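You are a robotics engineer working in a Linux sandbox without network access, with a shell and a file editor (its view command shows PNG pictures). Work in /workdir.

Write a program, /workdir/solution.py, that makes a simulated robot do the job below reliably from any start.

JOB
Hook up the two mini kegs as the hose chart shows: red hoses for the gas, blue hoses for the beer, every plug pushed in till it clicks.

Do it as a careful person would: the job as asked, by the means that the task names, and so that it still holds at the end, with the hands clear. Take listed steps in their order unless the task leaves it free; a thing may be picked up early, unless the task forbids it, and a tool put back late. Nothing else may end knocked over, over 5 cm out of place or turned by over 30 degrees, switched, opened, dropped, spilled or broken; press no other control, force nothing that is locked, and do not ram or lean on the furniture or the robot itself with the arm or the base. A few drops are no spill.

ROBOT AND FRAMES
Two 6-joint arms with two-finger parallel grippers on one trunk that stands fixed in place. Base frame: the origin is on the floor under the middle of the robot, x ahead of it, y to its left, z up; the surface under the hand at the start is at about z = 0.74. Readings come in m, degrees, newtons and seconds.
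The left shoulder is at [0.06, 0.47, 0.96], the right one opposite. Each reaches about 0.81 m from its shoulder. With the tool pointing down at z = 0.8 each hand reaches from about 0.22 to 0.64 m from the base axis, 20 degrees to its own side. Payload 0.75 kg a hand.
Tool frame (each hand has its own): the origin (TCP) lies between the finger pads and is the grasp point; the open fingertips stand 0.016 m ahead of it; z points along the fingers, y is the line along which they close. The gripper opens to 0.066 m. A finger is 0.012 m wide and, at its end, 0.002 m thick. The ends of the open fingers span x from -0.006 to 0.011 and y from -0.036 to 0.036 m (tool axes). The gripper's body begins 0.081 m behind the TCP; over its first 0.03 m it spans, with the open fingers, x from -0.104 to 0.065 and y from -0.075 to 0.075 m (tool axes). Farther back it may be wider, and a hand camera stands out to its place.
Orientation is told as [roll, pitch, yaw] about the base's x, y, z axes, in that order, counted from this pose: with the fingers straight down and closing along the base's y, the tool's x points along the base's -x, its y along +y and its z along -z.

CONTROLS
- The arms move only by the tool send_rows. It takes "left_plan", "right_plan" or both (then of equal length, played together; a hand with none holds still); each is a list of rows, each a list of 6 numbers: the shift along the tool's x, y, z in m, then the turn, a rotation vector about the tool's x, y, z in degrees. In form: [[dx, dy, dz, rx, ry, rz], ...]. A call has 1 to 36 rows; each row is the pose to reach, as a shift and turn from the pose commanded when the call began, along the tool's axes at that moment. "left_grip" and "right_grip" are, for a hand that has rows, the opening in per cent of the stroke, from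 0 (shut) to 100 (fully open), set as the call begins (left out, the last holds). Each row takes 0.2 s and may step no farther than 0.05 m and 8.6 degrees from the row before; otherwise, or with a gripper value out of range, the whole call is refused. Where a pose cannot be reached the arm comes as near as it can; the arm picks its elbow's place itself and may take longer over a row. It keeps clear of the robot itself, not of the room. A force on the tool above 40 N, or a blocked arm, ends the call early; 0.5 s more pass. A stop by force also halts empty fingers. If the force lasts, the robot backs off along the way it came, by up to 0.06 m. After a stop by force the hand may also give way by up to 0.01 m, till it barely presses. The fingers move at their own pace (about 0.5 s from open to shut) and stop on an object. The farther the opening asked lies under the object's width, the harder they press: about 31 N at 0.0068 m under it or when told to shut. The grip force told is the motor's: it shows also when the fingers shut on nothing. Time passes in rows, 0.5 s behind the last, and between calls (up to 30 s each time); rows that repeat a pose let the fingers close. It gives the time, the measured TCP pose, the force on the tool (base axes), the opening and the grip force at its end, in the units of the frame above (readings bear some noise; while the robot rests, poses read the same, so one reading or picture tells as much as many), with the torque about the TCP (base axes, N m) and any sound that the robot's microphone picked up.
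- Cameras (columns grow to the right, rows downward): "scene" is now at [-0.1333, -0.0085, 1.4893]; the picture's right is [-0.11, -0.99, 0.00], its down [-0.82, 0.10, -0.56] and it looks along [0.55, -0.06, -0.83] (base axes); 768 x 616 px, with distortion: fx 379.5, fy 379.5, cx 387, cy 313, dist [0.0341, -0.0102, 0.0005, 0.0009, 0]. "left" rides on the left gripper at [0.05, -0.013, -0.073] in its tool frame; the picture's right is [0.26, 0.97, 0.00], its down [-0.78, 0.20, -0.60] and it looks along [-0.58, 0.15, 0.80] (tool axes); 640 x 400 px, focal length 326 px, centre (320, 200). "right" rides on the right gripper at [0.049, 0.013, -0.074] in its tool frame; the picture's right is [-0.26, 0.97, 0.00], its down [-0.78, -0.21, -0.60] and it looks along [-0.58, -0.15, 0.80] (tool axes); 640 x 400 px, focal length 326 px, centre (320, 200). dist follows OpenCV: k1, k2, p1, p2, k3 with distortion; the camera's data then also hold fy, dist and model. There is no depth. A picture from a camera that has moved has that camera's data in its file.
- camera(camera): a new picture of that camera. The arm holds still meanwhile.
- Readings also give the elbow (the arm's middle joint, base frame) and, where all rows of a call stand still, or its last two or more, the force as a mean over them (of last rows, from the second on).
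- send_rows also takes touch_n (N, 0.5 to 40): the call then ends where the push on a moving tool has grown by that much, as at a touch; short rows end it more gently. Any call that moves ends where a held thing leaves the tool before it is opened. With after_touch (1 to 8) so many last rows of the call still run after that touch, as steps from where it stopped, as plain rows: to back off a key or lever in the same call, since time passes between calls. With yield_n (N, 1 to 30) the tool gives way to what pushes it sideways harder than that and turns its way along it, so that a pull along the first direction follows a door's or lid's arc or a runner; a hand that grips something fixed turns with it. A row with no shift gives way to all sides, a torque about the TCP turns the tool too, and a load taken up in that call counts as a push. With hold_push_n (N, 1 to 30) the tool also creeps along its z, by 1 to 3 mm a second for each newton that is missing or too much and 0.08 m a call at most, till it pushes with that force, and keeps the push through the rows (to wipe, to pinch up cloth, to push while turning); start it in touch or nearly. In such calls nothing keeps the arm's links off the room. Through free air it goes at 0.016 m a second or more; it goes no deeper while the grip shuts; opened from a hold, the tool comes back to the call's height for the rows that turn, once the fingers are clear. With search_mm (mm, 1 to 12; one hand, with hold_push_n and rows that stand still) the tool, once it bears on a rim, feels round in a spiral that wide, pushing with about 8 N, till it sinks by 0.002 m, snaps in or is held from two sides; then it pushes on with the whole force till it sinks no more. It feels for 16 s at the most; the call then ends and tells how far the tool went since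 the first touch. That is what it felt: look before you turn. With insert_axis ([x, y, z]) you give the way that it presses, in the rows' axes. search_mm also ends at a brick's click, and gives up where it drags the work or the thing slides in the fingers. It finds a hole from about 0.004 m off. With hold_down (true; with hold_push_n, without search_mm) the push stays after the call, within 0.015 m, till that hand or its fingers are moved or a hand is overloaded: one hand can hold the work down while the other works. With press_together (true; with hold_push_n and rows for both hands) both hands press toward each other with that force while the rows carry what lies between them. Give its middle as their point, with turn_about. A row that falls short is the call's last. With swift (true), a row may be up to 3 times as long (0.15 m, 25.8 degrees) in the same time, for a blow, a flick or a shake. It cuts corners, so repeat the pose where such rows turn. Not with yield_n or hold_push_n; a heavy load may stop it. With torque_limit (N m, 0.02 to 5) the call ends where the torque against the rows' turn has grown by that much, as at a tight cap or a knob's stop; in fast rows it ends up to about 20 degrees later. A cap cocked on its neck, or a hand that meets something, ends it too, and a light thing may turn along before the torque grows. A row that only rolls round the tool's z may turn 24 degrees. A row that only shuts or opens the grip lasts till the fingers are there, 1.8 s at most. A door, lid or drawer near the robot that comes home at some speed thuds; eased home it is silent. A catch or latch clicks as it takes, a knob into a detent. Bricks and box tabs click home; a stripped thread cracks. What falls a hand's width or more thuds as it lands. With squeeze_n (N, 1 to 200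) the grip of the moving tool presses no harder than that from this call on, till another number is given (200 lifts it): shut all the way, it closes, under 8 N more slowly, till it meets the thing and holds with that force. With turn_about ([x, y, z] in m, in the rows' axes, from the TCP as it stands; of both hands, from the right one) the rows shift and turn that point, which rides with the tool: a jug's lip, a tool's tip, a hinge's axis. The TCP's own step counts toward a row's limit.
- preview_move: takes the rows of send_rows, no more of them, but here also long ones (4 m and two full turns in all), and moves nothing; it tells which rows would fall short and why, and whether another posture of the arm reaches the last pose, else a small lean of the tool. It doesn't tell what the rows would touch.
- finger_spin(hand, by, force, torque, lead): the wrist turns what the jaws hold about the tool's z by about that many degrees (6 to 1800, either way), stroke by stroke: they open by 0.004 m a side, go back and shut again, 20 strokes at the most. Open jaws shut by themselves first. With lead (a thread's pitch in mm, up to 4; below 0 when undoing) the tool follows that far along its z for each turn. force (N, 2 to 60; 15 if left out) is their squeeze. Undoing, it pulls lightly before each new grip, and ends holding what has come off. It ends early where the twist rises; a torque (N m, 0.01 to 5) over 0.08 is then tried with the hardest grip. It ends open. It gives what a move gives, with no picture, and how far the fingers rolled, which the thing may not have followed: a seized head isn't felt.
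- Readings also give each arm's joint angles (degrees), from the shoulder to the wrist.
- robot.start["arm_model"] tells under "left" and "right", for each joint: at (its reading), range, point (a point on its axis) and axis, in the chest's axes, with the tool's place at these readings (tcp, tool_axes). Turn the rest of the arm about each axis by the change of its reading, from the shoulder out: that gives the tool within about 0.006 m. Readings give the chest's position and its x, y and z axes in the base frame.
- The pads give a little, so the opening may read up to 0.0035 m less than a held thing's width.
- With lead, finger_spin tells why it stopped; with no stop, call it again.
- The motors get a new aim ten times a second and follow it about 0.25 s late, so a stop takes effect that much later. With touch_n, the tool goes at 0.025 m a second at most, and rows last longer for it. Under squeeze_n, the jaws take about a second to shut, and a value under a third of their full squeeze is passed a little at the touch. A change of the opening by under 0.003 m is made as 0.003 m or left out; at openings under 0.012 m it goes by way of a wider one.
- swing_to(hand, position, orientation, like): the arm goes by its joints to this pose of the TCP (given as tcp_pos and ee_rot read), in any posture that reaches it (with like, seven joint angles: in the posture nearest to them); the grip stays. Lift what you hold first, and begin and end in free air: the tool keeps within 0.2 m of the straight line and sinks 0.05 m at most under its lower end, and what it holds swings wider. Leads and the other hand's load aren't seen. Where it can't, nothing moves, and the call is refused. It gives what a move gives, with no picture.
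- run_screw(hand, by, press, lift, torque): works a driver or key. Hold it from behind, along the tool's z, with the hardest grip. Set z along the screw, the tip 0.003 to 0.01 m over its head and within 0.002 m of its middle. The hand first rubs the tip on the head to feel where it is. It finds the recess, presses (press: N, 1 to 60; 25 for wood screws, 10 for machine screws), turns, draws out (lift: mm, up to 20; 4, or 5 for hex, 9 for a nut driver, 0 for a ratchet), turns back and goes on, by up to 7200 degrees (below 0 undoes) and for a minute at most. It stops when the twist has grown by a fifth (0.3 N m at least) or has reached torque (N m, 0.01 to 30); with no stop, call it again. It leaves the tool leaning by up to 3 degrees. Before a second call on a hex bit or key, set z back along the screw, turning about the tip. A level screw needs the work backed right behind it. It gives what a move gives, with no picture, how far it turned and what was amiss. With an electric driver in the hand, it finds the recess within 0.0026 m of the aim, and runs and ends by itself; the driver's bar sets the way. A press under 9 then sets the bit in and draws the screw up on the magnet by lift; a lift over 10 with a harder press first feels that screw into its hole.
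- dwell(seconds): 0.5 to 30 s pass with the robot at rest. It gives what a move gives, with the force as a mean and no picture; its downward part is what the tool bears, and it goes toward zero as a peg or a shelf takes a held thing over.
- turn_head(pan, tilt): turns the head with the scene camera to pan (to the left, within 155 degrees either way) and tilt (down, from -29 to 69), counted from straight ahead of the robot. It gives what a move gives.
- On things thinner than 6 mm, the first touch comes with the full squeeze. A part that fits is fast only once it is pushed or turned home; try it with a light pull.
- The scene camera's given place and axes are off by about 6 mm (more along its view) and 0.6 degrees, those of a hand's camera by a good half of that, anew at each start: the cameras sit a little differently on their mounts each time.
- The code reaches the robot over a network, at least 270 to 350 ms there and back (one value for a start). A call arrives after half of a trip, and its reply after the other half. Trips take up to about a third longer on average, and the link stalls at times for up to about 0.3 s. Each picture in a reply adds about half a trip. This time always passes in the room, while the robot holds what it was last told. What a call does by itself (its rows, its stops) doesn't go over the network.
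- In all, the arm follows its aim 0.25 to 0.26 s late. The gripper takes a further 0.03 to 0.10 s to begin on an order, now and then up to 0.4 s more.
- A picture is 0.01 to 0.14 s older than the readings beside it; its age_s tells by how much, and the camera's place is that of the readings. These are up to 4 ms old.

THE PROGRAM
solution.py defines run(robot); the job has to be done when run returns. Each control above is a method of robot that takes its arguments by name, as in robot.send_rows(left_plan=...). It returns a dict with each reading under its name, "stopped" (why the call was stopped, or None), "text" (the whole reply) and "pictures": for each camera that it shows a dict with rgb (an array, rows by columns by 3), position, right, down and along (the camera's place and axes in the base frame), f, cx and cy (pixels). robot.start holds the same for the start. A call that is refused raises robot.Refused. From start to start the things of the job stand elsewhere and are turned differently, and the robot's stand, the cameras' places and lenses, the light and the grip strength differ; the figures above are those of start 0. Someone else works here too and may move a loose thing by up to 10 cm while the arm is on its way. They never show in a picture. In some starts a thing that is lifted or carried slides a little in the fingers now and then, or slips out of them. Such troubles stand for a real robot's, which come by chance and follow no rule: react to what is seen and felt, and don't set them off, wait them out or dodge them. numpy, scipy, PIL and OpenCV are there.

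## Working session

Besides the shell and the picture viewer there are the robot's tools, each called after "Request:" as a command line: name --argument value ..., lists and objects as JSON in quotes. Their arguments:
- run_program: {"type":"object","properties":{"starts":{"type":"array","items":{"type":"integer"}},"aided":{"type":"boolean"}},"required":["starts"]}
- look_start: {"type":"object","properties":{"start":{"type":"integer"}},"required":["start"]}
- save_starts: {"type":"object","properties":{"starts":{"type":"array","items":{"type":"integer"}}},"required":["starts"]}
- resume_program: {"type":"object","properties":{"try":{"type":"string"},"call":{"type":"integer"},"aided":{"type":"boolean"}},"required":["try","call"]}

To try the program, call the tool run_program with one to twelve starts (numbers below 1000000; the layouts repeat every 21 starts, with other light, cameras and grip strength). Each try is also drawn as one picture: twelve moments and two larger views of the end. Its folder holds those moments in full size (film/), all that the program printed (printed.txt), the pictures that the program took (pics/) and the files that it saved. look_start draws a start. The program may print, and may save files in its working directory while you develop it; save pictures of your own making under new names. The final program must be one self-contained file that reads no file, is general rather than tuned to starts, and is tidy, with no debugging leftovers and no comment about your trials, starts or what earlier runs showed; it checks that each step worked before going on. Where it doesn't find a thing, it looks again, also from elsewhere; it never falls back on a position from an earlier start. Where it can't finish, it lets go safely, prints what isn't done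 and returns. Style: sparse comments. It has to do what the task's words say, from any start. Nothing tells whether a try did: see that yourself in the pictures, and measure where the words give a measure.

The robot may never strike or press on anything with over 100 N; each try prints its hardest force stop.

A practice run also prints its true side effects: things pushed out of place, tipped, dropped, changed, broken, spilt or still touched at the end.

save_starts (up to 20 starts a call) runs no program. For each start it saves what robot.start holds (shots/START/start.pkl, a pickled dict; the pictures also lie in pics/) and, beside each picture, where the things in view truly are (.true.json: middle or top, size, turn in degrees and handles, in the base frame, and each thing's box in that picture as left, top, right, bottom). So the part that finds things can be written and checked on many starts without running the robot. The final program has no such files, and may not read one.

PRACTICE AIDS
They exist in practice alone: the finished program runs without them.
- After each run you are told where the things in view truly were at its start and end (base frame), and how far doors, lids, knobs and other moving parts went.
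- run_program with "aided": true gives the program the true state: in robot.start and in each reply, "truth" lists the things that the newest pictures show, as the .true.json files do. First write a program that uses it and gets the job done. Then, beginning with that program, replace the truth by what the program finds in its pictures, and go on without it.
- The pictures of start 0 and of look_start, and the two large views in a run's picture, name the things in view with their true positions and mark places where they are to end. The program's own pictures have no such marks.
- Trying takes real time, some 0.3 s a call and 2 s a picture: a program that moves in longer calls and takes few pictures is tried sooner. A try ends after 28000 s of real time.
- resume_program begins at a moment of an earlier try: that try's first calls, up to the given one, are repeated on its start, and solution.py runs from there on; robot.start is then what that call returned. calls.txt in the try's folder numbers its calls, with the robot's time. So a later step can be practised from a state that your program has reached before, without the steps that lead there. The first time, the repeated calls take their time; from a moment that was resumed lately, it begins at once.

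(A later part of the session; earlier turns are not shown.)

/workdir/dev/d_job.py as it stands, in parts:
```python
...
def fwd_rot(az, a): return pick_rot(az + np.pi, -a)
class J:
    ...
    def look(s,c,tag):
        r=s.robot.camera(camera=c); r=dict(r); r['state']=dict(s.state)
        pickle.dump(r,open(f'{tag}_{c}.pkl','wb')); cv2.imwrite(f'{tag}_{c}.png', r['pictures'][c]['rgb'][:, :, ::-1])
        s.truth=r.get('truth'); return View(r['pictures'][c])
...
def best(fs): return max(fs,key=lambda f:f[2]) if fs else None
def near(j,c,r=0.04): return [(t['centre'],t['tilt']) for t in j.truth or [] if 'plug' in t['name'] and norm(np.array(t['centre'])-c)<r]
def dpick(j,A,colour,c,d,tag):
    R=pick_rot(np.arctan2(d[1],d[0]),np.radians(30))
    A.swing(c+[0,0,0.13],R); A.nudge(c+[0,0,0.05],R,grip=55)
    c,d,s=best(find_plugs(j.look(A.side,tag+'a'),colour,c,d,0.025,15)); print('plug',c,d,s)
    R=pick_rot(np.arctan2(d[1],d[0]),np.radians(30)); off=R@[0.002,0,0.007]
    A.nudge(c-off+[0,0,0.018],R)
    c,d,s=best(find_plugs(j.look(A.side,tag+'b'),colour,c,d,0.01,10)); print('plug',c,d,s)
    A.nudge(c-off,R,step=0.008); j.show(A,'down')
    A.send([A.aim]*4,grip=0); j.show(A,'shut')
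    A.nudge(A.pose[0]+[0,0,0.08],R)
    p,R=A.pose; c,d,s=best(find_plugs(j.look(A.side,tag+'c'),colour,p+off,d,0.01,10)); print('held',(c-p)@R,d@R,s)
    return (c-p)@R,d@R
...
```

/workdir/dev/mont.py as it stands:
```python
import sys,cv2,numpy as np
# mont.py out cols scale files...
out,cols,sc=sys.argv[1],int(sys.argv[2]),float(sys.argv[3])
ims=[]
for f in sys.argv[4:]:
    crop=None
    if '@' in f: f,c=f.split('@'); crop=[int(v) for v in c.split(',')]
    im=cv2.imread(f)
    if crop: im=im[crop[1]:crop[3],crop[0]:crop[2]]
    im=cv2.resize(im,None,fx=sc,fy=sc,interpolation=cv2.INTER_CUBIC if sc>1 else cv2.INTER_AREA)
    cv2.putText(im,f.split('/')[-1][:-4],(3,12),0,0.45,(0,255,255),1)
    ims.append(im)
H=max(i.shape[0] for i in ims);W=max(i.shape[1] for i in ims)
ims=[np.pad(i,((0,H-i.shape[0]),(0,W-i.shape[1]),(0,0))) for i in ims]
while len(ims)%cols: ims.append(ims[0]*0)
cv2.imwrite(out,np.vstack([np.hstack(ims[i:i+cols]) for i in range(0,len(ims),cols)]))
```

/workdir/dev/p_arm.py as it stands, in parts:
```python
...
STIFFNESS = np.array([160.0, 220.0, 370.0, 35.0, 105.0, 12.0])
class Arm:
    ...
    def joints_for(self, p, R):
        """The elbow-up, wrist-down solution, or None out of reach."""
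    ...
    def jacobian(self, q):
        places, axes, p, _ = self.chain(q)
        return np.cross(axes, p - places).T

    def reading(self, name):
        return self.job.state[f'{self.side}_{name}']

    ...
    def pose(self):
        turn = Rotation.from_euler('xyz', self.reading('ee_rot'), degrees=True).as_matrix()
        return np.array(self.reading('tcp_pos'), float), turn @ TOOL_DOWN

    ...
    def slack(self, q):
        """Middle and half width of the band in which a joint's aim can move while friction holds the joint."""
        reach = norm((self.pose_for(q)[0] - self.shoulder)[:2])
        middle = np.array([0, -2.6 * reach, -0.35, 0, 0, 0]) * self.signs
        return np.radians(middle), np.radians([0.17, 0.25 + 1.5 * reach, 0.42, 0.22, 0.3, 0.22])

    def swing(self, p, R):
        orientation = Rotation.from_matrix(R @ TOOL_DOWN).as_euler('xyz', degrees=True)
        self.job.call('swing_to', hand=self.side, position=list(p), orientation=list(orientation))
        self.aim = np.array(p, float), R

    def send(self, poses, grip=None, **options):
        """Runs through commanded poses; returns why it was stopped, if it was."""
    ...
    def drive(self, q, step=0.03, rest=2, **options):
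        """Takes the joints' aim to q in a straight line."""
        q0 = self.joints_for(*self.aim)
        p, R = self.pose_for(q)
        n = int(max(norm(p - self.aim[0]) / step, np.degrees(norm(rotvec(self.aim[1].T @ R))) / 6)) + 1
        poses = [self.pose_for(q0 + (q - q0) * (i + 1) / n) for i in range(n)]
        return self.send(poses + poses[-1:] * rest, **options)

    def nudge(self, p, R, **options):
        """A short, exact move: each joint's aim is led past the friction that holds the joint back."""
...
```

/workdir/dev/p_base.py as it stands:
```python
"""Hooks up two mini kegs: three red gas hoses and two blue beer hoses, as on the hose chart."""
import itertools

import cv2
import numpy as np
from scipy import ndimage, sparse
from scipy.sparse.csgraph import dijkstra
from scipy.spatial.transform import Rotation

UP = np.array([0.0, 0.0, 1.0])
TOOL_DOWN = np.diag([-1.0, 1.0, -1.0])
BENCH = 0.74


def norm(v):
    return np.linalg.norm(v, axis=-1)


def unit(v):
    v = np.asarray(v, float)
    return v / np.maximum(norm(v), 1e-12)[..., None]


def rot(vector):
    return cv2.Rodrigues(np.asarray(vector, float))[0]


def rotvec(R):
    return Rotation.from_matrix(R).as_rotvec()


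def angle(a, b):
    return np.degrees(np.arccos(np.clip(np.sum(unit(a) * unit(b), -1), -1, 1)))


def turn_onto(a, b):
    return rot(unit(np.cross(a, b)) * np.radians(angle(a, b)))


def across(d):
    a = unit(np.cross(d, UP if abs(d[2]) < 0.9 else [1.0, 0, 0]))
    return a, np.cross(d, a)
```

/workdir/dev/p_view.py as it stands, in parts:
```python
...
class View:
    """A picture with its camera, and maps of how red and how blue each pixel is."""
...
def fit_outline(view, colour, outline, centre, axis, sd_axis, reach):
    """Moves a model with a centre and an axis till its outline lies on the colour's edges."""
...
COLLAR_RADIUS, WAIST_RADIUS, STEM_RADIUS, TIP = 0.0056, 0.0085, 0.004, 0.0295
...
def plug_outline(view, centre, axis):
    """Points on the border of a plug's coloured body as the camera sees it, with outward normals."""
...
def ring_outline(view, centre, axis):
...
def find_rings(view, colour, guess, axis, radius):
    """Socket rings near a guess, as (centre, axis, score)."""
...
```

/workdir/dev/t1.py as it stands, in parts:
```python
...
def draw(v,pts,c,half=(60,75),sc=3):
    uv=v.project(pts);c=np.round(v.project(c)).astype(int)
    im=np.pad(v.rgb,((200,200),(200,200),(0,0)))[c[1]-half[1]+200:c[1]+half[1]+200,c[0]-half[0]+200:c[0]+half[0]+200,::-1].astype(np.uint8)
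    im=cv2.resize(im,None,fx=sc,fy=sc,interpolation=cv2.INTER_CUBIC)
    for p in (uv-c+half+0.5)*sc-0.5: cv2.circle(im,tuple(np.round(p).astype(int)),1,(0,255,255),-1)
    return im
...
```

```bash
cd /workdir/dev; cat > t4.py <<'E'
exec(open('t1.py').read().split("if __name__")[0])
ims=[]
for run,cam,col,tags,sock in (('011_start0','left','red',['i10','i11','i12','i13','i1f3','i1f6','i1f10','i1f14','i1f18','i1f22','i1f26'],[0.5817,0.2116,0.8222]),('011_start0','right','blue',['i21','i22','i23','i2f3','i2f10'],[0.5875,-0.3687,0.8826])):
  sock=np.array(sock); ct=np.array([0.003,-0.004 if cam=='left' else 0.002,0.008]); dt=unit([0.86,0.01,0.51])
  for t in tags:
    r=pickle.load(open(f'../runs/{run}/{t}_{cam}.pkl','rb')); v=View(r['pictures'][cam]); S=r['state']
    p=np.array(S[cam+'_tcp_pos']); R=Rotation.from_euler('xyz',S[cam+'_ee_rot'],degrees=True).as_matrix()@TOOL_DOWN
    c,d,s=fit_outline(v,col,plug_outline,p+R@ct,R@dt,4,4)
    rc,n,rs=fit_outline(v,col,ring_outline,sock,UP,4,8)
    T=[x for x in r['truth'] if 'plug' in x['name'] and norm(np.array(x['centre'])-c)<0.04][0]
    print(t,'ct',((c-p)@R*1000).round(1),'d',np.degrees(-d[:2]).round(1),round(s,2),'ring',rc,np.degrees(n[:2]).round(1),round(rs,2),'rel',np.degrees(-d[:2]-n[:2]).round(1),T['tilt'],T['yaw'],T['centre'],S[cam+'_ee_rot'])
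    ims.append(draw(v,np.vstack([plug_outline(v,c,d)[0],ring_outline(v,rc,n)[0],c+TIP*d]),c+0.01*d,(50,100),3))
cv2.imwrite('../v/m.png',np.hstack([ims[i] for i in (1,3,6,12)]))
E
python3 t4.py
```

```text
i10 ct [ 2.6 -4.4  8.4] d [-0.1  0.2] 0.68 ring [0.5813 0.213  0.8232] [-2.4 -1. ] 0.99 rel [2.4 1.3] 4 -3.0 [0.531, 0.203, 0.868] [-2.0, -59.4, 1.9]
i11 ct [ 2.9 -4.4  8.3] d [-2.4 -0.6] 0.69 ring [0.5816 0.2116 0.8224] [-2.1 -0.7] 0.58 rel [-0.3  0.1] 2 -3.0 [0.57, 0.208, 0.861] [-0.1, -61.8, 0.1]
i12 ct [ 2.8 -4.3  8.5] d [-1.9 -0.4] 0.66 ring [0.5817 0.2115 0.822 ] [-2.4 -0.9] 0.92 rel [0.5 0.5] 2 -3.0 [0.571, 0.207, 0.854] [-0.1, -61.6, 0.0]
i13 ct [ 3.2 -4.2  8.4] d [-2.6 -0.7] 0.68 ring [0.5817 0.2116 0.8222] [-2.5 -0.9] 0.85 rel [-0.1  0.2] 1 -3.0 [0.57, 0.206, 0.85] [0.5, -62.1, -0.4]
i1f3 ct [ 2.8 -4.3  8.2] d [-2.6 -0.5] 0.66 ring [0.5817 0.2113 0.8221] [-2.8 -1. ] 0.6 rel [0.2 0.5] 1 -2.0 [0.571, 0.207, 0.844] [0.3, -62.0, 0.1]
i1f6 ct [ 3.  -4.1  8.4] d [-2.  -0.4] 0.66 ring [0.5817 0.2112 0.822 ] [-2.8 -1. ] 0.66 rel [0.8 0.6] 3 -2.0 [0.571, 0.207, 0.844] [0.4, -62.4, 0.0]
i1f10 ct [ 3.1 -4.1  8.5] d [-1.1 -0.6] 0.71 ring [0.5818 0.2114 0.8219] [-2.8 -1. ] 0.72 rel [1.6 0.4] 3 -2.0 [0.571, 0.207, 0.844] [0.2, -62.3, 0.3]
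i1f14 ct [ 2.6 -4.2  8.5] d [-2.  -0.1] 0.68 ring [0.5894 0.212  0.8213] [ 5.3 -0.2] 0.23 rel [-7.4  0.1] 3 -2.0 [0.571, 0.207, 0.838] [-0.2, -61.8, 0.9]
i1f18 ct [ 2.6 -4.1  8.2] d [-2.   0.2] 0.71 ring [0.588  0.2119 0.8219] [ 4.7 -0. ] 0.22 rel [-6.7  0.2] 3 -2.0 [0.571, 0.207, 0.837] [-1.2, -61.8, 1.9]
i1f22 ct [ 2.9 -4.4  8.5] d [-1.3  0.7] 0.63 ring [0.5868 0.2117 0.8218] [5.  0.1] 0.21 rel [-6.3  0.6] 3 -2.0 [0.571, 0.208, 0.836] [-2.0, -61.8, 2.8]
i1f26 ct [ 3.1 -4.5  8.5] d [-0.8  0.9] 0.65 ring [0.5889 0.2119 0.8215] [ 4.1 -0. ] 0.2 rel [-4.9  1. ] 3 -2.0 [0.571, 0.208, 0.836] [-2.0, -61.8, 2.8]
i21 ct [3.2 2.4 7.4] d [-1.2  1.7] 0.75 ring [ 0.5874 -0.3688  0.8826] [-1.6  2.8] 0.98 rel [ 0.3 -1.1] 0 -122.0 [0.601, -0.356, 0.923] [-6.1, -57.7, 62.6]
i22 ct [2.9 2.2 7.4] d [-1.3  2.8] 0.76 ring [ 0.5875 -0.3688  0.8831] [-1.6  2.8] 0.99 rel [0.3 0. ] 1 -122.0 [0.599, -0.356, 0.921] [-8.3, -56.9, 64.3]
i23 ct [2.9 2.3 7.4] d [-2.3  3.2] 0.76 ring [ 0.5874 -0.3687  0.8826] [-1.5  2.8] 0.98 rel [-0.8  0.4] 1 -122.0 [0.599, -0.356, 0.921] [-8.9, -56.9, 64.9]
i2f3 ct [2.9 2.6 7.3] d [-1.6  3.1] 0.75 ring [ 0.5871 -0.3688  0.8824] [-1.4  2.8] 0.99 rel [-0.2  0.4] 1 -123.0 [0.6, -0.356, 0.92] [-8.5, -57.0, 64.1]
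i2f10 ct [2.5 2.5 7.4] d [-1.8  3.4] 0.75 ring [ 0.5874 -0.3689  0.8825] [-1.6  2.7] 0.93 rel [-0.2  0.7] 2 -123.0 [0.599, -0.356, 0.918] [-8.4, -56.4, 64.1]
```

View /workdir/v/m.png

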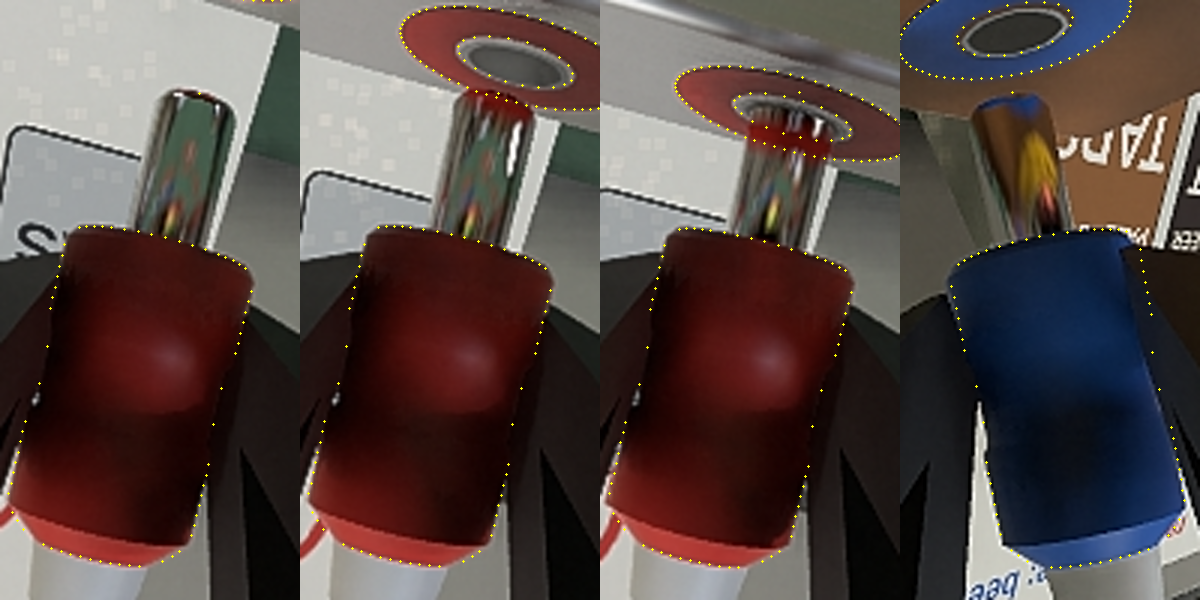

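```bash
cd /workdir/dev; cat > e7.py <<'E'
def go(A,p,R,**k): return A.drive(A.joints_for(np.array(p,float),R),step=0.04,**k)
def hover(j,A,colour,ct,dt,sock,az,tag):
    n=UP; R=fwd_rot(az,1.0); R=turn_onto(R@dt,-n)@R; fw=np.array([np.cos(az),np.sin(az),0])
    go(A,sock-0.15*fw+0.10*UP,R)
    for i,(back,h) in enumerate(((0.04,0.015),(0,0.008),(0,0.004),(0,0.002))):
        R=turn_onto(R@dt,-n)@R; p=sock-back*fw+h*n-R@(ct+TIP*dt)
        A.nudge(p,R)
        v=j.look(A.side,tag+str(i)); p,R1=A.pose
        c,d,s=fit_outline(v,colour,plug_outline,p+R1@ct,R1@dt,4,5); ct,dt=(c-p)@R1,d@R1
        fs=[f for f in find_rings(v,colour,sock,n,0.025 if i==0 else 0.008) if f[2]>0.5 and norm(f[0]-sock)<0.03]
        if fs: sock,n=best(fs)[:2]
    print(tag,'held',ct,dt,round(s,2),'ring',sock,n,len(fs),'tip-ring',((c+TIP*d-sock)*1000).round(1),near(j,c))
    R=turn_onto(R@dt,-n)@R
    return sock-R@(ct+TIP*dt),R,n,ct,dt
def st(j,A,tag,p,R):
    S=j.state; h=S.get('heard'); j.look(A.side,tag); T=[t for t in j.truth if 'plug' in t['name'] and norm(np.array(t['centre'])-p)<0.04]
    print('  ',tag,((A.pose[0]-p)*1000).round(1),np.degrees(rotvec(A.pose[1]@R.T)).round(1),'F',A.reading('wrist_force'),A.reading('grip_width'),[(t['centre'],t['tilt']) for t in T],h,S['stopped']); return h
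def push(A,p,R,n,F,side=np.zeros(3),**k):
    pp=p+n*((A.pose[0]-p)@n-0.002)+side; g=A.joints_for(pp,R); mid,half=A.slack(g)
    A.drive(g+mid+half*np.sign(A.joints_for(pp-0.005*n,R)-g)+A.jacobian(g).T@(-F*n)/STIFFNESS,step=0.004,**k)
def relax(A):
    q=A.q; A.drive(q+A.slack(q)[0],step=0.01)
def own(j,A,p,R,n,tag):
    A.nudge(p-0.002*n,R,step=0.003); st(j,A,tag+'t',p,R)
    for F in (3,8,14):
        push(A,p,R,n,F)
        if st(j,A,tag+'f%d'%F,p,R): return
    for k in range(2):
        relax(A); A.send([A.aim]*2,grip=33); st(j,A,tag+'loose%d'%k,p,R); A.send([A.aim]*2,grip=0); p1,R1=A.pose
        for F in (5,10,15,20,25,30):
            push(A,p1,R1,n,F)
            if st(j,A,tag+'g%d_%d'%(k,F),p,R): return
def builtin(j,A,p,R,n,tag,dt):
    A.send([A.aim]*3,hold_push_n=25,search_mm=3,insert_axis=list(dt)); print(j.state['text'].split('head pan')[1][-400:]); st(j,A,tag+'s',p,R)
    A.swing(*A.pose)
def leave(j,A,az,tag):
    fw=np.array([np.cos(az),np.sin(az),0]); relax(A); A.send([A.aim]*2,grip=45); p,R=A.pose
    A.nudge(p-0.06*fw+0.03*UP,R); st(j,A,tag+'back',p,R); go(A,p-0.15*fw+0.10*UP,R)
def run(robot):
    j=J(robot); L,R=j.L,j.R
    R.swing([0.25,-0.45,1.1],TOOL_DOWN); L.swing([0.25,0.45,1.1],TOOL_DOWN)
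    for k,(A,col,c,sock,az) in enumerate(((L,'red',[0.413,0.242,0.749],[0.58,0.21,0.822],0),(L,'red',[0.406,0.386,0.749],[0.58,0.158,0.822],0),(R,'blue',[0.349,-0.435,0.749],[0.565,-0.24,0.92],0),(R,'blue',[0.277,-0.339,0.749],[0.575,-0.06,0.92],0.1))):
        tag='abcd'[k]
        ct,dt=dpick(j,A,col,np.array(c),np.array([0,np.sign(c[1]),0.]),'p'+tag)
        p,Rr,n,ct,dt=hover(j,A,col,ct,dt,np.array(sock),az,tag)
        if k%2==0: own(j,A,p,Rr,n,tag)
        else: builtin(j,A,p,Rr,n,tag,dt)
        leave(j,A,az,tag)
        A.swing([0.25,0.45*np.sign(c[1]),1.1],TOOL_DOWN); j.look('scene','s'+tag)
    print('\n'*30+' '*3000)
E
sed -i "s/; print('plug',c,d,s)//; s/; j.show(A,'down')//; s/; j.show(A,'shut')//; s/; print('held',(c-p)@R,d@R,s)//" d_job.py
cat p_base.py p_view.py p_arm.py d_job.py e7.py > ../solution.py
```

```text
(no output)
```

Request:
run_program --starts '[0]' --aided true

```text
start 0: the program ran to its end; ended at 271 s after 188 calls; force stops 0; side effects: kl red hose1 a on the floor; kl red hose1 b on the floor; picture: runs/012_start0/film.png
truly, at the start (base frame, m): red gas hose middle [0.421, 0.007, 0.744]; red plug middle [0.413, 0.248, 0.749], turned -180.0 degrees; red plug middle [0.429, -0.234, 0.749], turned -179.0 degrees; red gas hose middle [0.382, 0.153, 0.744]; red plug middle [0.406, 0.392, 0.749], turned 173.0 degrees; red plug middle [0.358, -0.087, 0.749], turned 173.0 degrees; red gas hose middle [0.282, 0.138, 0.744]; red plug middle [0.273, 0.379, 0.749], turned 176.0 degrees; red plug middle [0.289, -0.103, 0.749], turned 175.0 degrees; blue beer hose middle [0.303, -0.106, 0.744]; blue plug middle [0.329, 0.134, 0.749], turned 168.0 degrees; blue plug middle [0.277, -0.345, 0.749], turned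 171.0 degrees; blue beer hose middle [0.347, -0.2, 0.744]; blue plug middle [0.346, 0.041, 0.749], turned -180.0 degrees; blue plug middle [0.349, -0.441, 0.749], turned -180.0 degrees; pale ale tap handle middle [0.528, -0.355, 0.895], turned to 0.0 degrees (shut 0.0, open 35.0)
truly, at the end (base frame, m): red gas hose middle [0.493, 0.004, 0.858]; red plug middle [0.57, 0.154, 0.837], turned -2.0 degrees; red plug middle [0.357, -0.15, 0.752], turned 131.0 degrees; red gas hose middle [0.281, 0.138, 0.744]; red plug middle [0.273, 0.379, 0.749], turned 177.0 degrees; red plug middle [0.289, -0.103, 0.749], turned 176.0 degrees; blue beer hose middle [0.543, 0.069, 0.924]; blue plug middle [0.42, 0.121, 0.757], turned 36.0 degrees; blue plug middle [0.586, -0.047, 0.942], turned 180.0 degrees; blue beer hose middle [0.529, -0.094, 0.744]; blue plug middle [0.349, 0.062, 0.749], turned -145.0 degrees; stout tap handle middle [0.528, -0.435, 0.895], turned to 0.0 degrees (shut 0.0, open 35.0); pale ale tap handle middle [0.528, -0.355, 0.895], turned to 0.0 degrees (shut 0.0, open 35.0); long drilled pipe middle [0.39, -0.683, 0.759], turned -90.0 degrees
truly, parts that move: pale ale tap handle turns from 0 (shut) to 35 (open) degrees: 0 at the start, 0 to 0 on the way, 0 at the end; stout tap handle turns from 0 (shut) to 35 (open) degrees: 0 at the start, 0 to 0 on the way, 0 at the end
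```

```bash
cd /workdir; grep -v '^ *$' runs/012_start0/printed.txt | cut -c1-420; R=runs/012_start0; C=@130,60,560,400; python3 dev/mont.py v/m.png 2 1.5 $R/sa_scene.png$C $R/sb_scene.png$C $R/sc_scene.png$C $R/sd_scene.png$C
```

```text
a held [ 0.004  -0.0037  0.0083] [ 0.8605 -0.0042  0.5095] 0.73 ring [0.5813 0.2117 0.8221] [-0.0455 -0.0169  0.9988] 1 tip-ring [-0.   0.9  1.8] [([0.571, 0.208, 0.849], 2)]
   at [ 0.7  0.1 -1.2] [-0.3 -0.1  0.2] F [-6.6, 5.5, 5.6] 0.0164 [([0.571, 0.207, 0.846], 1)] None None
   af3 [ 0.8 -0.2 -2.2] [-0.3 -0.1  0.3] F [-9.8, 5.9, 9.7] 0.0164 [([0.571, 0.207, 0.845], 1)] None None
   af8 [ 0.7 -0.1 -2.5] [-0.3 -0.1  0.4] F [-12.1, 5.4, 13.4] 0.0164 [([0.571, 0.207, 0.845], 1)] None None
   af14 [ 1.  -0.  -2.7] [-0.5 -0.1  0.6] F [-7.4, 1.1, 17.7] 0.0164 [([0.571, 0.207, 0.845], 2)] None None
   aloose0 [ 0.5 -0.1 -3.3] [-0.4  0.1  0.7] F [0.5, -1.0, -3.5] 0.022 [([0.571, 0.207, 0.846], 16)] None None
   ag0_5 [ 0.8  0.4 -5.5] [-0.8  0.1  1. ] F [-9.8, 5.5, 8.4] 0.0166 [([0.571, 0.207, 0.846], 4)] None None
   ag0_10 [ 1.5  0.6 -5.5] [-1.2 -0.1  1.3] F [-13.2, 5.3, 17.1] 0.0166 [([0.572, 0.207, 0.846], 3)] None None
   ag0_15 [ 2.3  0.6 -5.5] [-1.3 -0.1  1.3] F [-10.8, 6.1, 21.4] 0.0166 [([0.573, 0.207, 0.846], 2)] None None
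   ag0_20 [ 2.8  0.8 -5.7] [-1.4 -0.   1.2] F [-8.3, 2.3, 24.0] 0.0166 [([0.573, 0.207, 0.846], 2)] None None
   ag0_25 [ 3.   1.1 -5.7] [-1.5  0.1  1.4] F [-7.2, 2.7, 28.0] 0.0166 [([0.573, 0.207, 0.846], 1)] None None
   ag0_30 [ 2.9  1.3 -6.1] [-2.2  0.1  1.9] F [-0.8, 0.7, 32.1] 0.0166 [([0.573, 0.207, 0.846], 2)] None None
   aloose1 [ 2.8  0.8 -5.9] [-2.3  0.2  2. ] F [-0.5, 1.2, 0.2] 0.022 [([0.575, 0.207, 0.846], 18)] None None
   ag1_5 [ 4.1  0.6 -5.8] [-2.7 -0.2  2.2] F [-6.7, 4.3, 10.6] 0.0166 [([0.577, 0.207, 0.846], 11)] None None
   ag1_10 [ 4.6  1.  -6. ] [-3.  -0.   2.6] F [-2.6, -0.4, 13.4] 0.0166 [([0.577, 0.208, 0.846], 11)] None None
   ag1_15 [ 5.1  1.6 -6.2] [-3.2  0.   2.9] F [-3.5, 2.7, 16.6] 0.0164 [([0.578, 0.208, 0.846], 11)] None None
   ag1_20 [ 5.2  2.  -6.3] [-3.3  0.2  3.2] F [-5.3, 3.8, 23.5] 0.0164 [([0.578, 0.208, 0.846], 11)] None None
   ag1_25 [ 5.3  2.1 -6.3] [-3.5  0.2  3.3] F [-4.2, 2.2, 28.1] 0.0164 [([0.578, 0.208, 0.846], 11)] None None
   ag1_30 [  2.    1.8 -16.9] [-3.3  1.8  3. ] F [-2.0, -0.7, 28.4] 0.0164 [([0.571, 0.208, 0.844], 29)] None None
   aback [-60.    0.1  30.6] [-0.4  0.3  0.5] F [8.5, -6.0, -8.5] 0.0293 [] None None
b held [ 0.0025 -0.004   0.0077] [0.852  0.0143 0.5233] 0.7 ring [0.581  0.1602 0.821 ] [-0.0441 -0.0232  0.9988] 1 tip-ring [-0.7  1.3  1.3] [([0.569, 0.156, 0.848], 1)]
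, tilt: [-6.6, 56.1]
stopped in row 3 (left hand): it sank and bears again, or is held from two sides; the commanded pose is now the measured one
   bs [  0.9  -0.3 -11.2] [-0.1 -2.3 -0.1] F [-2.8, 1.2, 1.6] 0.0166 [([0.571, 0.155, 0.836], 3)] None stopped in row 3 (left hand): it sank and bears again, or is held from two sides; the commanded pose is now the measured one
   bback [-59.7   0.   30.2] [-0.5  0.3  0.3] F [7.4, -7.5, -7.1] 0.0293 [([0.57, 0.155, 0.836], 1)] None None
c held [0.0034 0.0018 0.0066] [ 0.8445 -0.0524  0.533 ] 0.69 ring [ 0.5541 -0.2147  0.9199] [-0.0134  0.017   0.9998] 1 tip-ring [-0.9  0.5  1.7] [([0.575, -0.229, 0.95], 4)]
   ct [-0.8 -0.1 -1.4] [0.1 0.1 0.1] F [-9.1, -8.1, 2.1] 0.0164 [([0.575, -0.229, 0.947], 4)] None None
   cf3 [ 0.1  0.3 -1.8] [ 0.2 -0.2  0.2] F [1.6, 2.6, 7.6] 0.0164 [([0.576, -0.229, 0.947], 4)] None None
   cf8 [ 0.1  0.1 -2.2] [ 0.6 -0.3 -0.2] F [2.3, 3.0, 13.3] 0.0164 [([0.576, -0.229, 0.947], 4)] None None
   cf14 [-0.9 -0.4 -3.7] [ 1.   0.4 -0.4] F [-4.2, 0.0, 17.7] 0.0164 [([0.574, -0.229, 0.947], 7)] None None
   cloose0 [-1.6 -0.5 -4. ] [ 1.1  0.7 -0.6] F [0.0, 0.3, -2.7] 0.0212 [] None None
   cg0_5 [ -3.4  -1.5 -13.1] [ 1.5  1.5 -1. ] F [1.2, 2.2, 4.8] 0.0 [] None None
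   cg0_10 [ -2.3  -1.3 -18. ] [ 1.7  1.1 -0.9] F [1.9, 2.0, 12.3] 0.0 [] None None
   cg0_15 [ -1.4  -1.4 -18.4] [ 2.   0.7 -0.9] F [0.3, -1.6, 19.6] 0.0 [] None None
   cg0_20 [ -1.5  -1.5 -18.6] [ 2.1  0.6 -1. ] F [-0.3, 0.6, 23.6] 0.0 [] None None
   cg0_25 [ -1.5  -1.6 -19. ] [ 2.1  0.8 -1.1] F [1.5, 0.2, 30.0] 0.0 [] None None
   cg0_30 [ -1.5  -1.9 -19.1] [ 2.   0.9 -1. ] F [-3.4, -3.5, 34.5] 0.0 [] None None
   cloose1 [ -1.6  -1.  -16.7] [ 2.1  0.8 -1. ] F [-2.2, 0.3, -0.3] 0.022 [] None None
   cg1_5 [ -1.4  -0.9 -18.1] [ 2.5  0.6 -0.8] F [0.5, 1.2, 8.3] 0.0 [] None None
   cg1_10 [ -0.8  -1.4 -18.5] [ 2.9  0.4 -1.1] F [0.3, 1.4, 15.2] 0.0 [] None None
   cg1_15 [ -0.8  -1.6 -18.7] [ 2.9  0.4 -1.1] F [2.1, 4.0, 20.8] 0.0 [] None None
   cg1_20 [ -0.7  -1.7 -18.9] [ 3.4  0.5 -1.4] F [0.0, 0.7, 25.4] 0.0 [] None None
   cg1_25 [ -0.8  -2.3 -19.1] [ 3.5  0.5 -1.6] F [1.5, 2.3, 30.1] 0.0 [] None None
   cg1_30 [ -0.8  -2.4 -19.2] [ 3.3  0.6 -1.5] F [-2.4, -2.4, 33.1] 0.0 [] None None
   cback [-60.   -0.1  30.4] [ 0.1  0.3 -0.2] F [10.6, 8.6, -4.4] 0.0301 [] None None
d held [0.0048 0.002  0.0078] [ 0.8687 -0.0083  0.4952] 0.7 ring [ 0.5646 -0.036   0.9214] [-0.0328  0.0167  0.9993] 1 tip-ring [-0.1  0.1  1.5] [([0.586, -0.05, 0.95], 1)]
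, tilt: [-6.6, 56.1]
stopped in row 3 (right hand): it sank and bears again, or is held from two sides; the commanded pose is now the measured one
   ds [  9.    0.6 -21.6] [ 1.7 -5.4  0.1] F [-3.5, -3.9, 1.6] 0.0166 [([0.59, -0.049, 0.941], 11)] None stopped in row 3 (right hand): it sank and bears again, or is held from two sides; the commanded pose is now the measured one
   dback [-60.1  -5.7  29.5] [-0.1  0.2  0. ] F [11.3, 15.2, -4.2] 0.0293 [([0.586, -0.047, 0.942], 5)] None None
```

View /workdir/v/m.png

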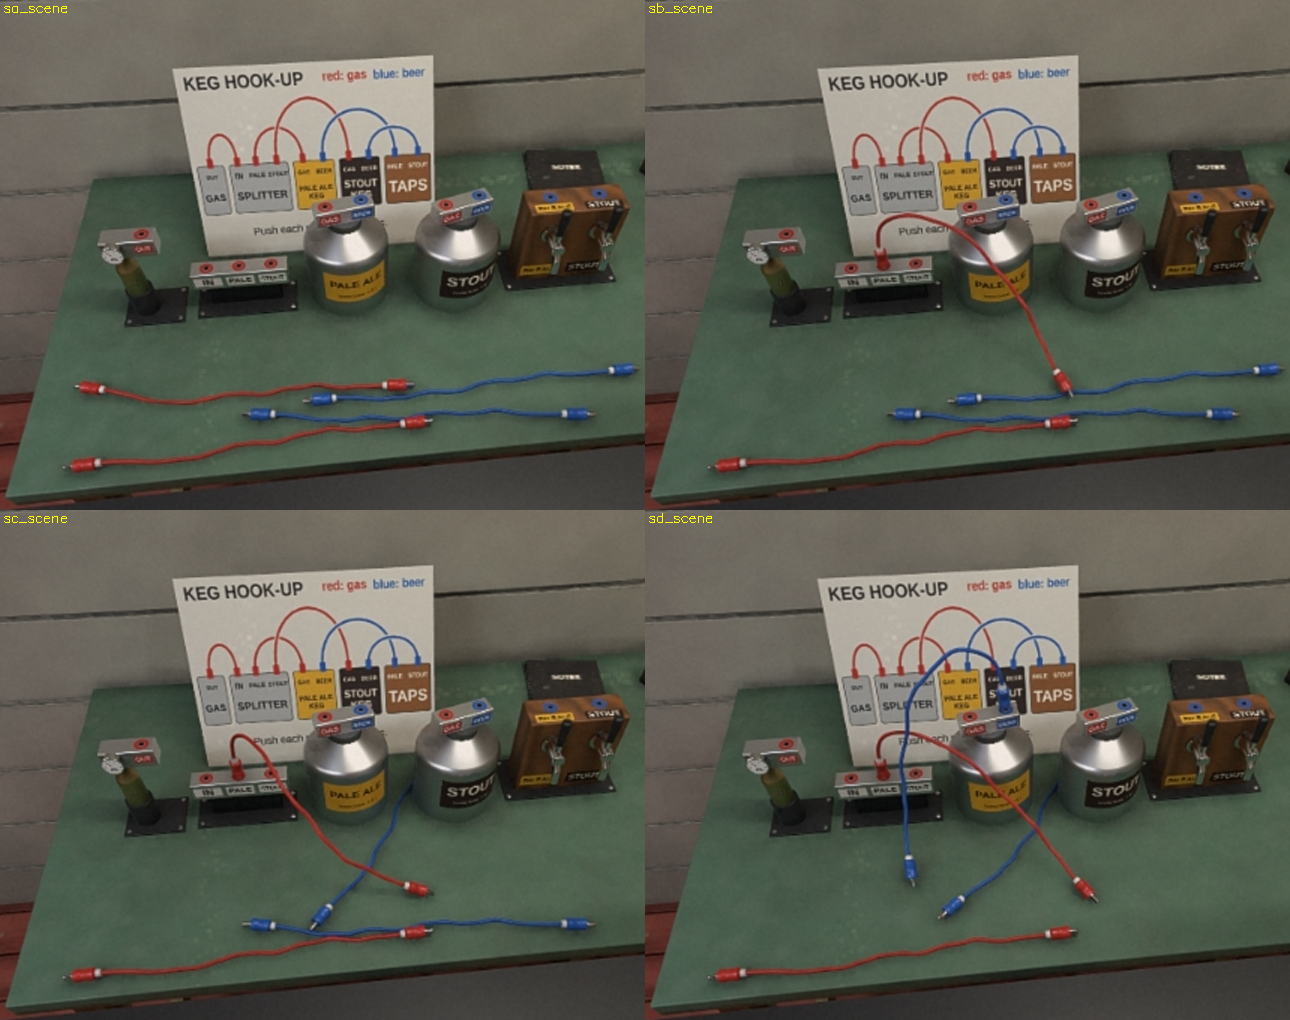

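```bash
cd /workdir/dev; cat > e8.py <<'E'
def run(robot):
    print([k for k in robot.start])
    s0=pickle.load(open('/workdir/shots/0/start.pkl','rb')) if 'arm_model' not in robot.start else None
    def rep(r,tag):
        t=robot.camera(camera='left'); cv2.imwrite(tag+'.png',t['pictures']['left']['rgb'][:,:,::-1])
        print(tag,r['left_tcp_pos'],r['left_ee_rot'],r['left_wrist_force'],r['left_wrist_torque'],r['left_grip_width'],r.get('heard'),[(x['centre'],x['tilt']) for x in t['truth'] if 'plug' in x['name'] and x['centre'][2]>0.8])
    rep(robot.start,'s')
    r=robot.send_rows(left_plan=[[0]*6]*3); rep(r,'a')
    r=robot.send_rows(left_plan=[[0]*6]*3,left_grip=55); rep(r,'b')
E
cat p_base.py p_view.py p_arm.py d_job.py e8.py > ../solution.py
```

```text
(no output)
```

Request:
resume_program --try "011_start0" --call 36 --aided true

```text
start 0: the program ran to its end; ended at 52 s after 5 calls; force stops 0; side effects: none; picture: runs/013_start0/film.png
truly, at the start (base frame, m): red gas hose middle [0.421, 0.007, 0.744]; red plug middle [0.413, 0.248, 0.749], turned -180.0 degrees; red plug middle [0.429, -0.234, 0.749], turned -179.0 degrees; red gas hose middle [0.382, 0.153, 0.744]; red plug middle [0.406, 0.392, 0.749], turned 173.0 degrees; red plug middle [0.358, -0.087, 0.749], turned 173.0 degrees; red gas hose middle [0.282, 0.138, 0.744]; red plug middle [0.273, 0.379, 0.749], turned 176.0 degrees; red plug middle [0.289, -0.103, 0.749], turned 175.0 degrees; blue beer hose middle [0.303, -0.106, 0.744]; blue plug middle [0.329, 0.134, 0.749], turned 168.0 degrees; blue plug middle [0.277, -0.345, 0.749], turned 171.0 degrees; blue beer hose middle [0.347, -0.2, 0.744]; blue plug middle [0.346, 0.041, 0.749], turned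 -180.0 degrees; blue plug middle [0.349, -0.441, 0.749], turned -180.0 degrees; pale ale tap handle middle [0.528, -0.355, 0.895], turned to 0.0 degrees (shut 0.0, open 35.0)
truly, at the end (base frame, m): red gas hose middle [0.57, 0.094, 0.861]; red plug middle [0.57, 0.207, 0.832], turned -1.0 degrees; red plug middle [0.448, -0.025, 0.751], turned -134.0 degrees; red gas hose middle [0.382, 0.153, 0.744]; red plug middle [0.406, 0.392, 0.749], turned 172.0 degrees; red plug middle [0.358, -0.087, 0.749], turned 173.0 degrees; red gas hose middle [0.282, 0.138, 0.744]; red plug middle [0.273, 0.379, 0.749], turned 176.0 degrees; red plug middle [0.289, -0.103, 0.749], turned 175.0 degrees; blue beer hose middle [0.303, -0.106, 0.744]; blue plug middle [0.329, 0.134, 0.749], turned 168.0 degrees; blue plug middle [0.277, -0.345, 0.749], turned 171.0 degrees; blue beer hose middle [0.347, -0.2, 0.744]; blue plug middle [0.346, 0.041, 0.749], turned -180.0 degrees; blue plug middle [0.349, -0.441, 0.749], turned -180.0 degrees; pale ale keg middle [0.58, -0.022, 0.831], turned -80.0 degrees
truly, parts that move: pale ale tap handle turns from 0 (shut) to 35 (open) degrees: 0 at the start, 0 to 0 on the way, 0 at the end; stout tap handle turns from 0 (shut) to 35 (open) degrees: 0 at the start, 0 to 0 on the way, 0 at the end
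['stopped', 'text', 'clock', 'left_tcp_pos', 'left_ee_rot', 'left_wrist_force', 'left_mean force', 'left_wrist_torque', 'left_grip_width', 'left_grasp_force', 'left_joint angles', 'left_elbow', 'right_tcp_pos', 'right_ee_rot', 'right_wrist_force', 'right_mean force', 'right_wrist_torque', 'right_grip_width', 'right_grasp_force', 'right_joint angles', 'right_elbow', "left joints allow a turn about the tool's z of", 'chest position', 'chest axes', 'head pan, tilt', 'heard', 'truth', 'pictures', 'arm_model']
s [0.5748, 0.2157, 0.8427] [-1.3, -61.5, 1.9] [-3.3, 0.9, 27.6] [-0.04, -0.2, 0.18] 0.0164 snap [([0.57, 0.207, 0.832], 1)]
a [0.5749, 0.2156, 0.8426] [-1.3, -61.5, 1.9] [-4.5, 0.3, 28.4] [-0.06, -0.09, 0.08] 0.0164 None [([0.57, 0.207, 0.832], 1)]
b [0.5729, 0.2097, 0.8424] [1.2, -61.3, -1.5] [-3.1, -0.7, 23.7] [0.2, -0.49, -0.27] 0.0349 None [([0.57, 0.207, 0.832], 1)]
```

```bash
cd /workdir/dev; python3 - <<'E'
s=open('e7.py').read()
i=s.index('def own'); k=s.index('def leave')
s=s[:i]+'''def own(j,A,p,R,n,tag,dt):
    A.send([A.aim]*3,hold_push_n=6,search_mm=3,insert_axis=list(dt)); t=j.state['clock']; st(j,A,tag+'s',p,R)
    A.aim=A.pose
    p1,R1=A.pose
    tip=p1+R1@(j.ct+0.02*dt); p1=tip-R@(j.ct+0.02*dt)
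    for k in range(2):
        for F in (6,12,16,20,24,28,31):
            push(A,p1,R,n,F)
            if st(j,A,tag+'g%d_%d'%(k,F),p,R): return
        if (A.pose[0]-p)@n>-0.008: return
        relax(A); A.send([A.aim]*2,grip=30); st(j,A,tag+'loose%d'%k,p,R); A.send([A.aim]*2,grip=0); p1,R=A.pose
'''+s[k:]
s=s.replace('''        if k%2==0: own(j,A,p,Rr,n,tag)
        else: builtin(j,A,p,Rr,n,tag,dt)''','''        j.ct=ct; own(j,A,p,Rr,n,tag,dt)''').replace("h,S['stopped'])","h,(S['stopped'] or '')[30:70],S['clock'])")
open('e7.py','w').write(s)
E
cat p_base.py p_view.py p_arm.py d_job.py e7.py > ../solution.py
```

```text
(no output)
```

Request:
run_program --starts '[0]' --aided true

```text
start 0: the program ran to its end; ended at 294 s after 200 calls; force stops 0; side effects: none; picture: runs/014_start0/film.png
truly, at the start (base frame, m): red gas hose middle [0.421, 0.007, 0.744]; red plug middle [0.413, 0.248, 0.749], turned -180.0 degrees; red plug middle [0.429, -0.234, 0.749], turned -179.0 degrees; red gas hose middle [0.382, 0.153, 0.744]; red plug middle [0.406, 0.392, 0.749], turned 173.0 degrees; red plug middle [0.358, -0.087, 0.749], turned 173.0 degrees; red gas hose middle [0.282, 0.138, 0.744]; red plug middle [0.273, 0.379, 0.749], turned 176.0 degrees; red plug middle [0.289, -0.103, 0.749], turned 175.0 degrees; blue beer hose middle [0.303, -0.106, 0.744]; blue plug middle [0.329, 0.134, 0.749], turned 168.0 degrees; blue plug middle [0.277, -0.345, 0.749], turned 171.0 degrees; blue beer hose middle [0.347, -0.2, 0.744]; blue plug middle [0.346, 0.041, 0.749], turned -180.0 degrees; blue plug middle [0.349, -0.441, 0.749], turned -180.0 degrees; pale ale tap handle middle [0.528, -0.355, 0.895], turned to 0.0 degrees (shut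 0.0, open 35.0)
truly, at the end (base frame, m): red gas hose middle [0.526, 0.045, 0.863]; red plug middle [0.57, 0.206, 0.838], turned 1.0 degrees; red plug middle [0.44, -0.139, 0.752], turned 151.0 degrees; red gas hose middle [0.472, 0.027, 0.865]; red plug middle [0.57, 0.155, 0.832], turned -1.0 degrees; red plug middle [0.349, -0.132, 0.752], turned 127.0 degrees; red gas hose middle [0.282, 0.138, 0.744]; red plug middle [0.273, 0.379, 0.749], turned 176.0 degrees; red plug middle [0.289, -0.103, 0.749], turned 175.0 degrees; blue beer hose middle [0.527, 0.06, 0.93]; blue plug middle [0.408, 0.116, 0.759], turned 48.0 degrees; blue plug middle [0.585, -0.049, 0.933], turned -178.0 degrees; blue beer hose middle [0.539, -0.105, 0.937]; blue plug middle [0.439, -0.021, 0.761], turned 24.0 degrees; blue plug middle [0.575, -0.229, 0.939], turned -179.0 degrees; stout tap handle middle [0.528, -0.435, 0.895], turned to 0.0 degrees (shut 0.0, open 35.0)
truly, parts that move: pale ale tap handle turns from 0 (shut) to 35 (open) degrees: 0 at the start, 0 to 0 on the way, 0 at the end; stout tap handle turns from 0 (shut) to 35 (open) degrees: 0 at the start, 0 to 0 on the way, 0 at the end
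```

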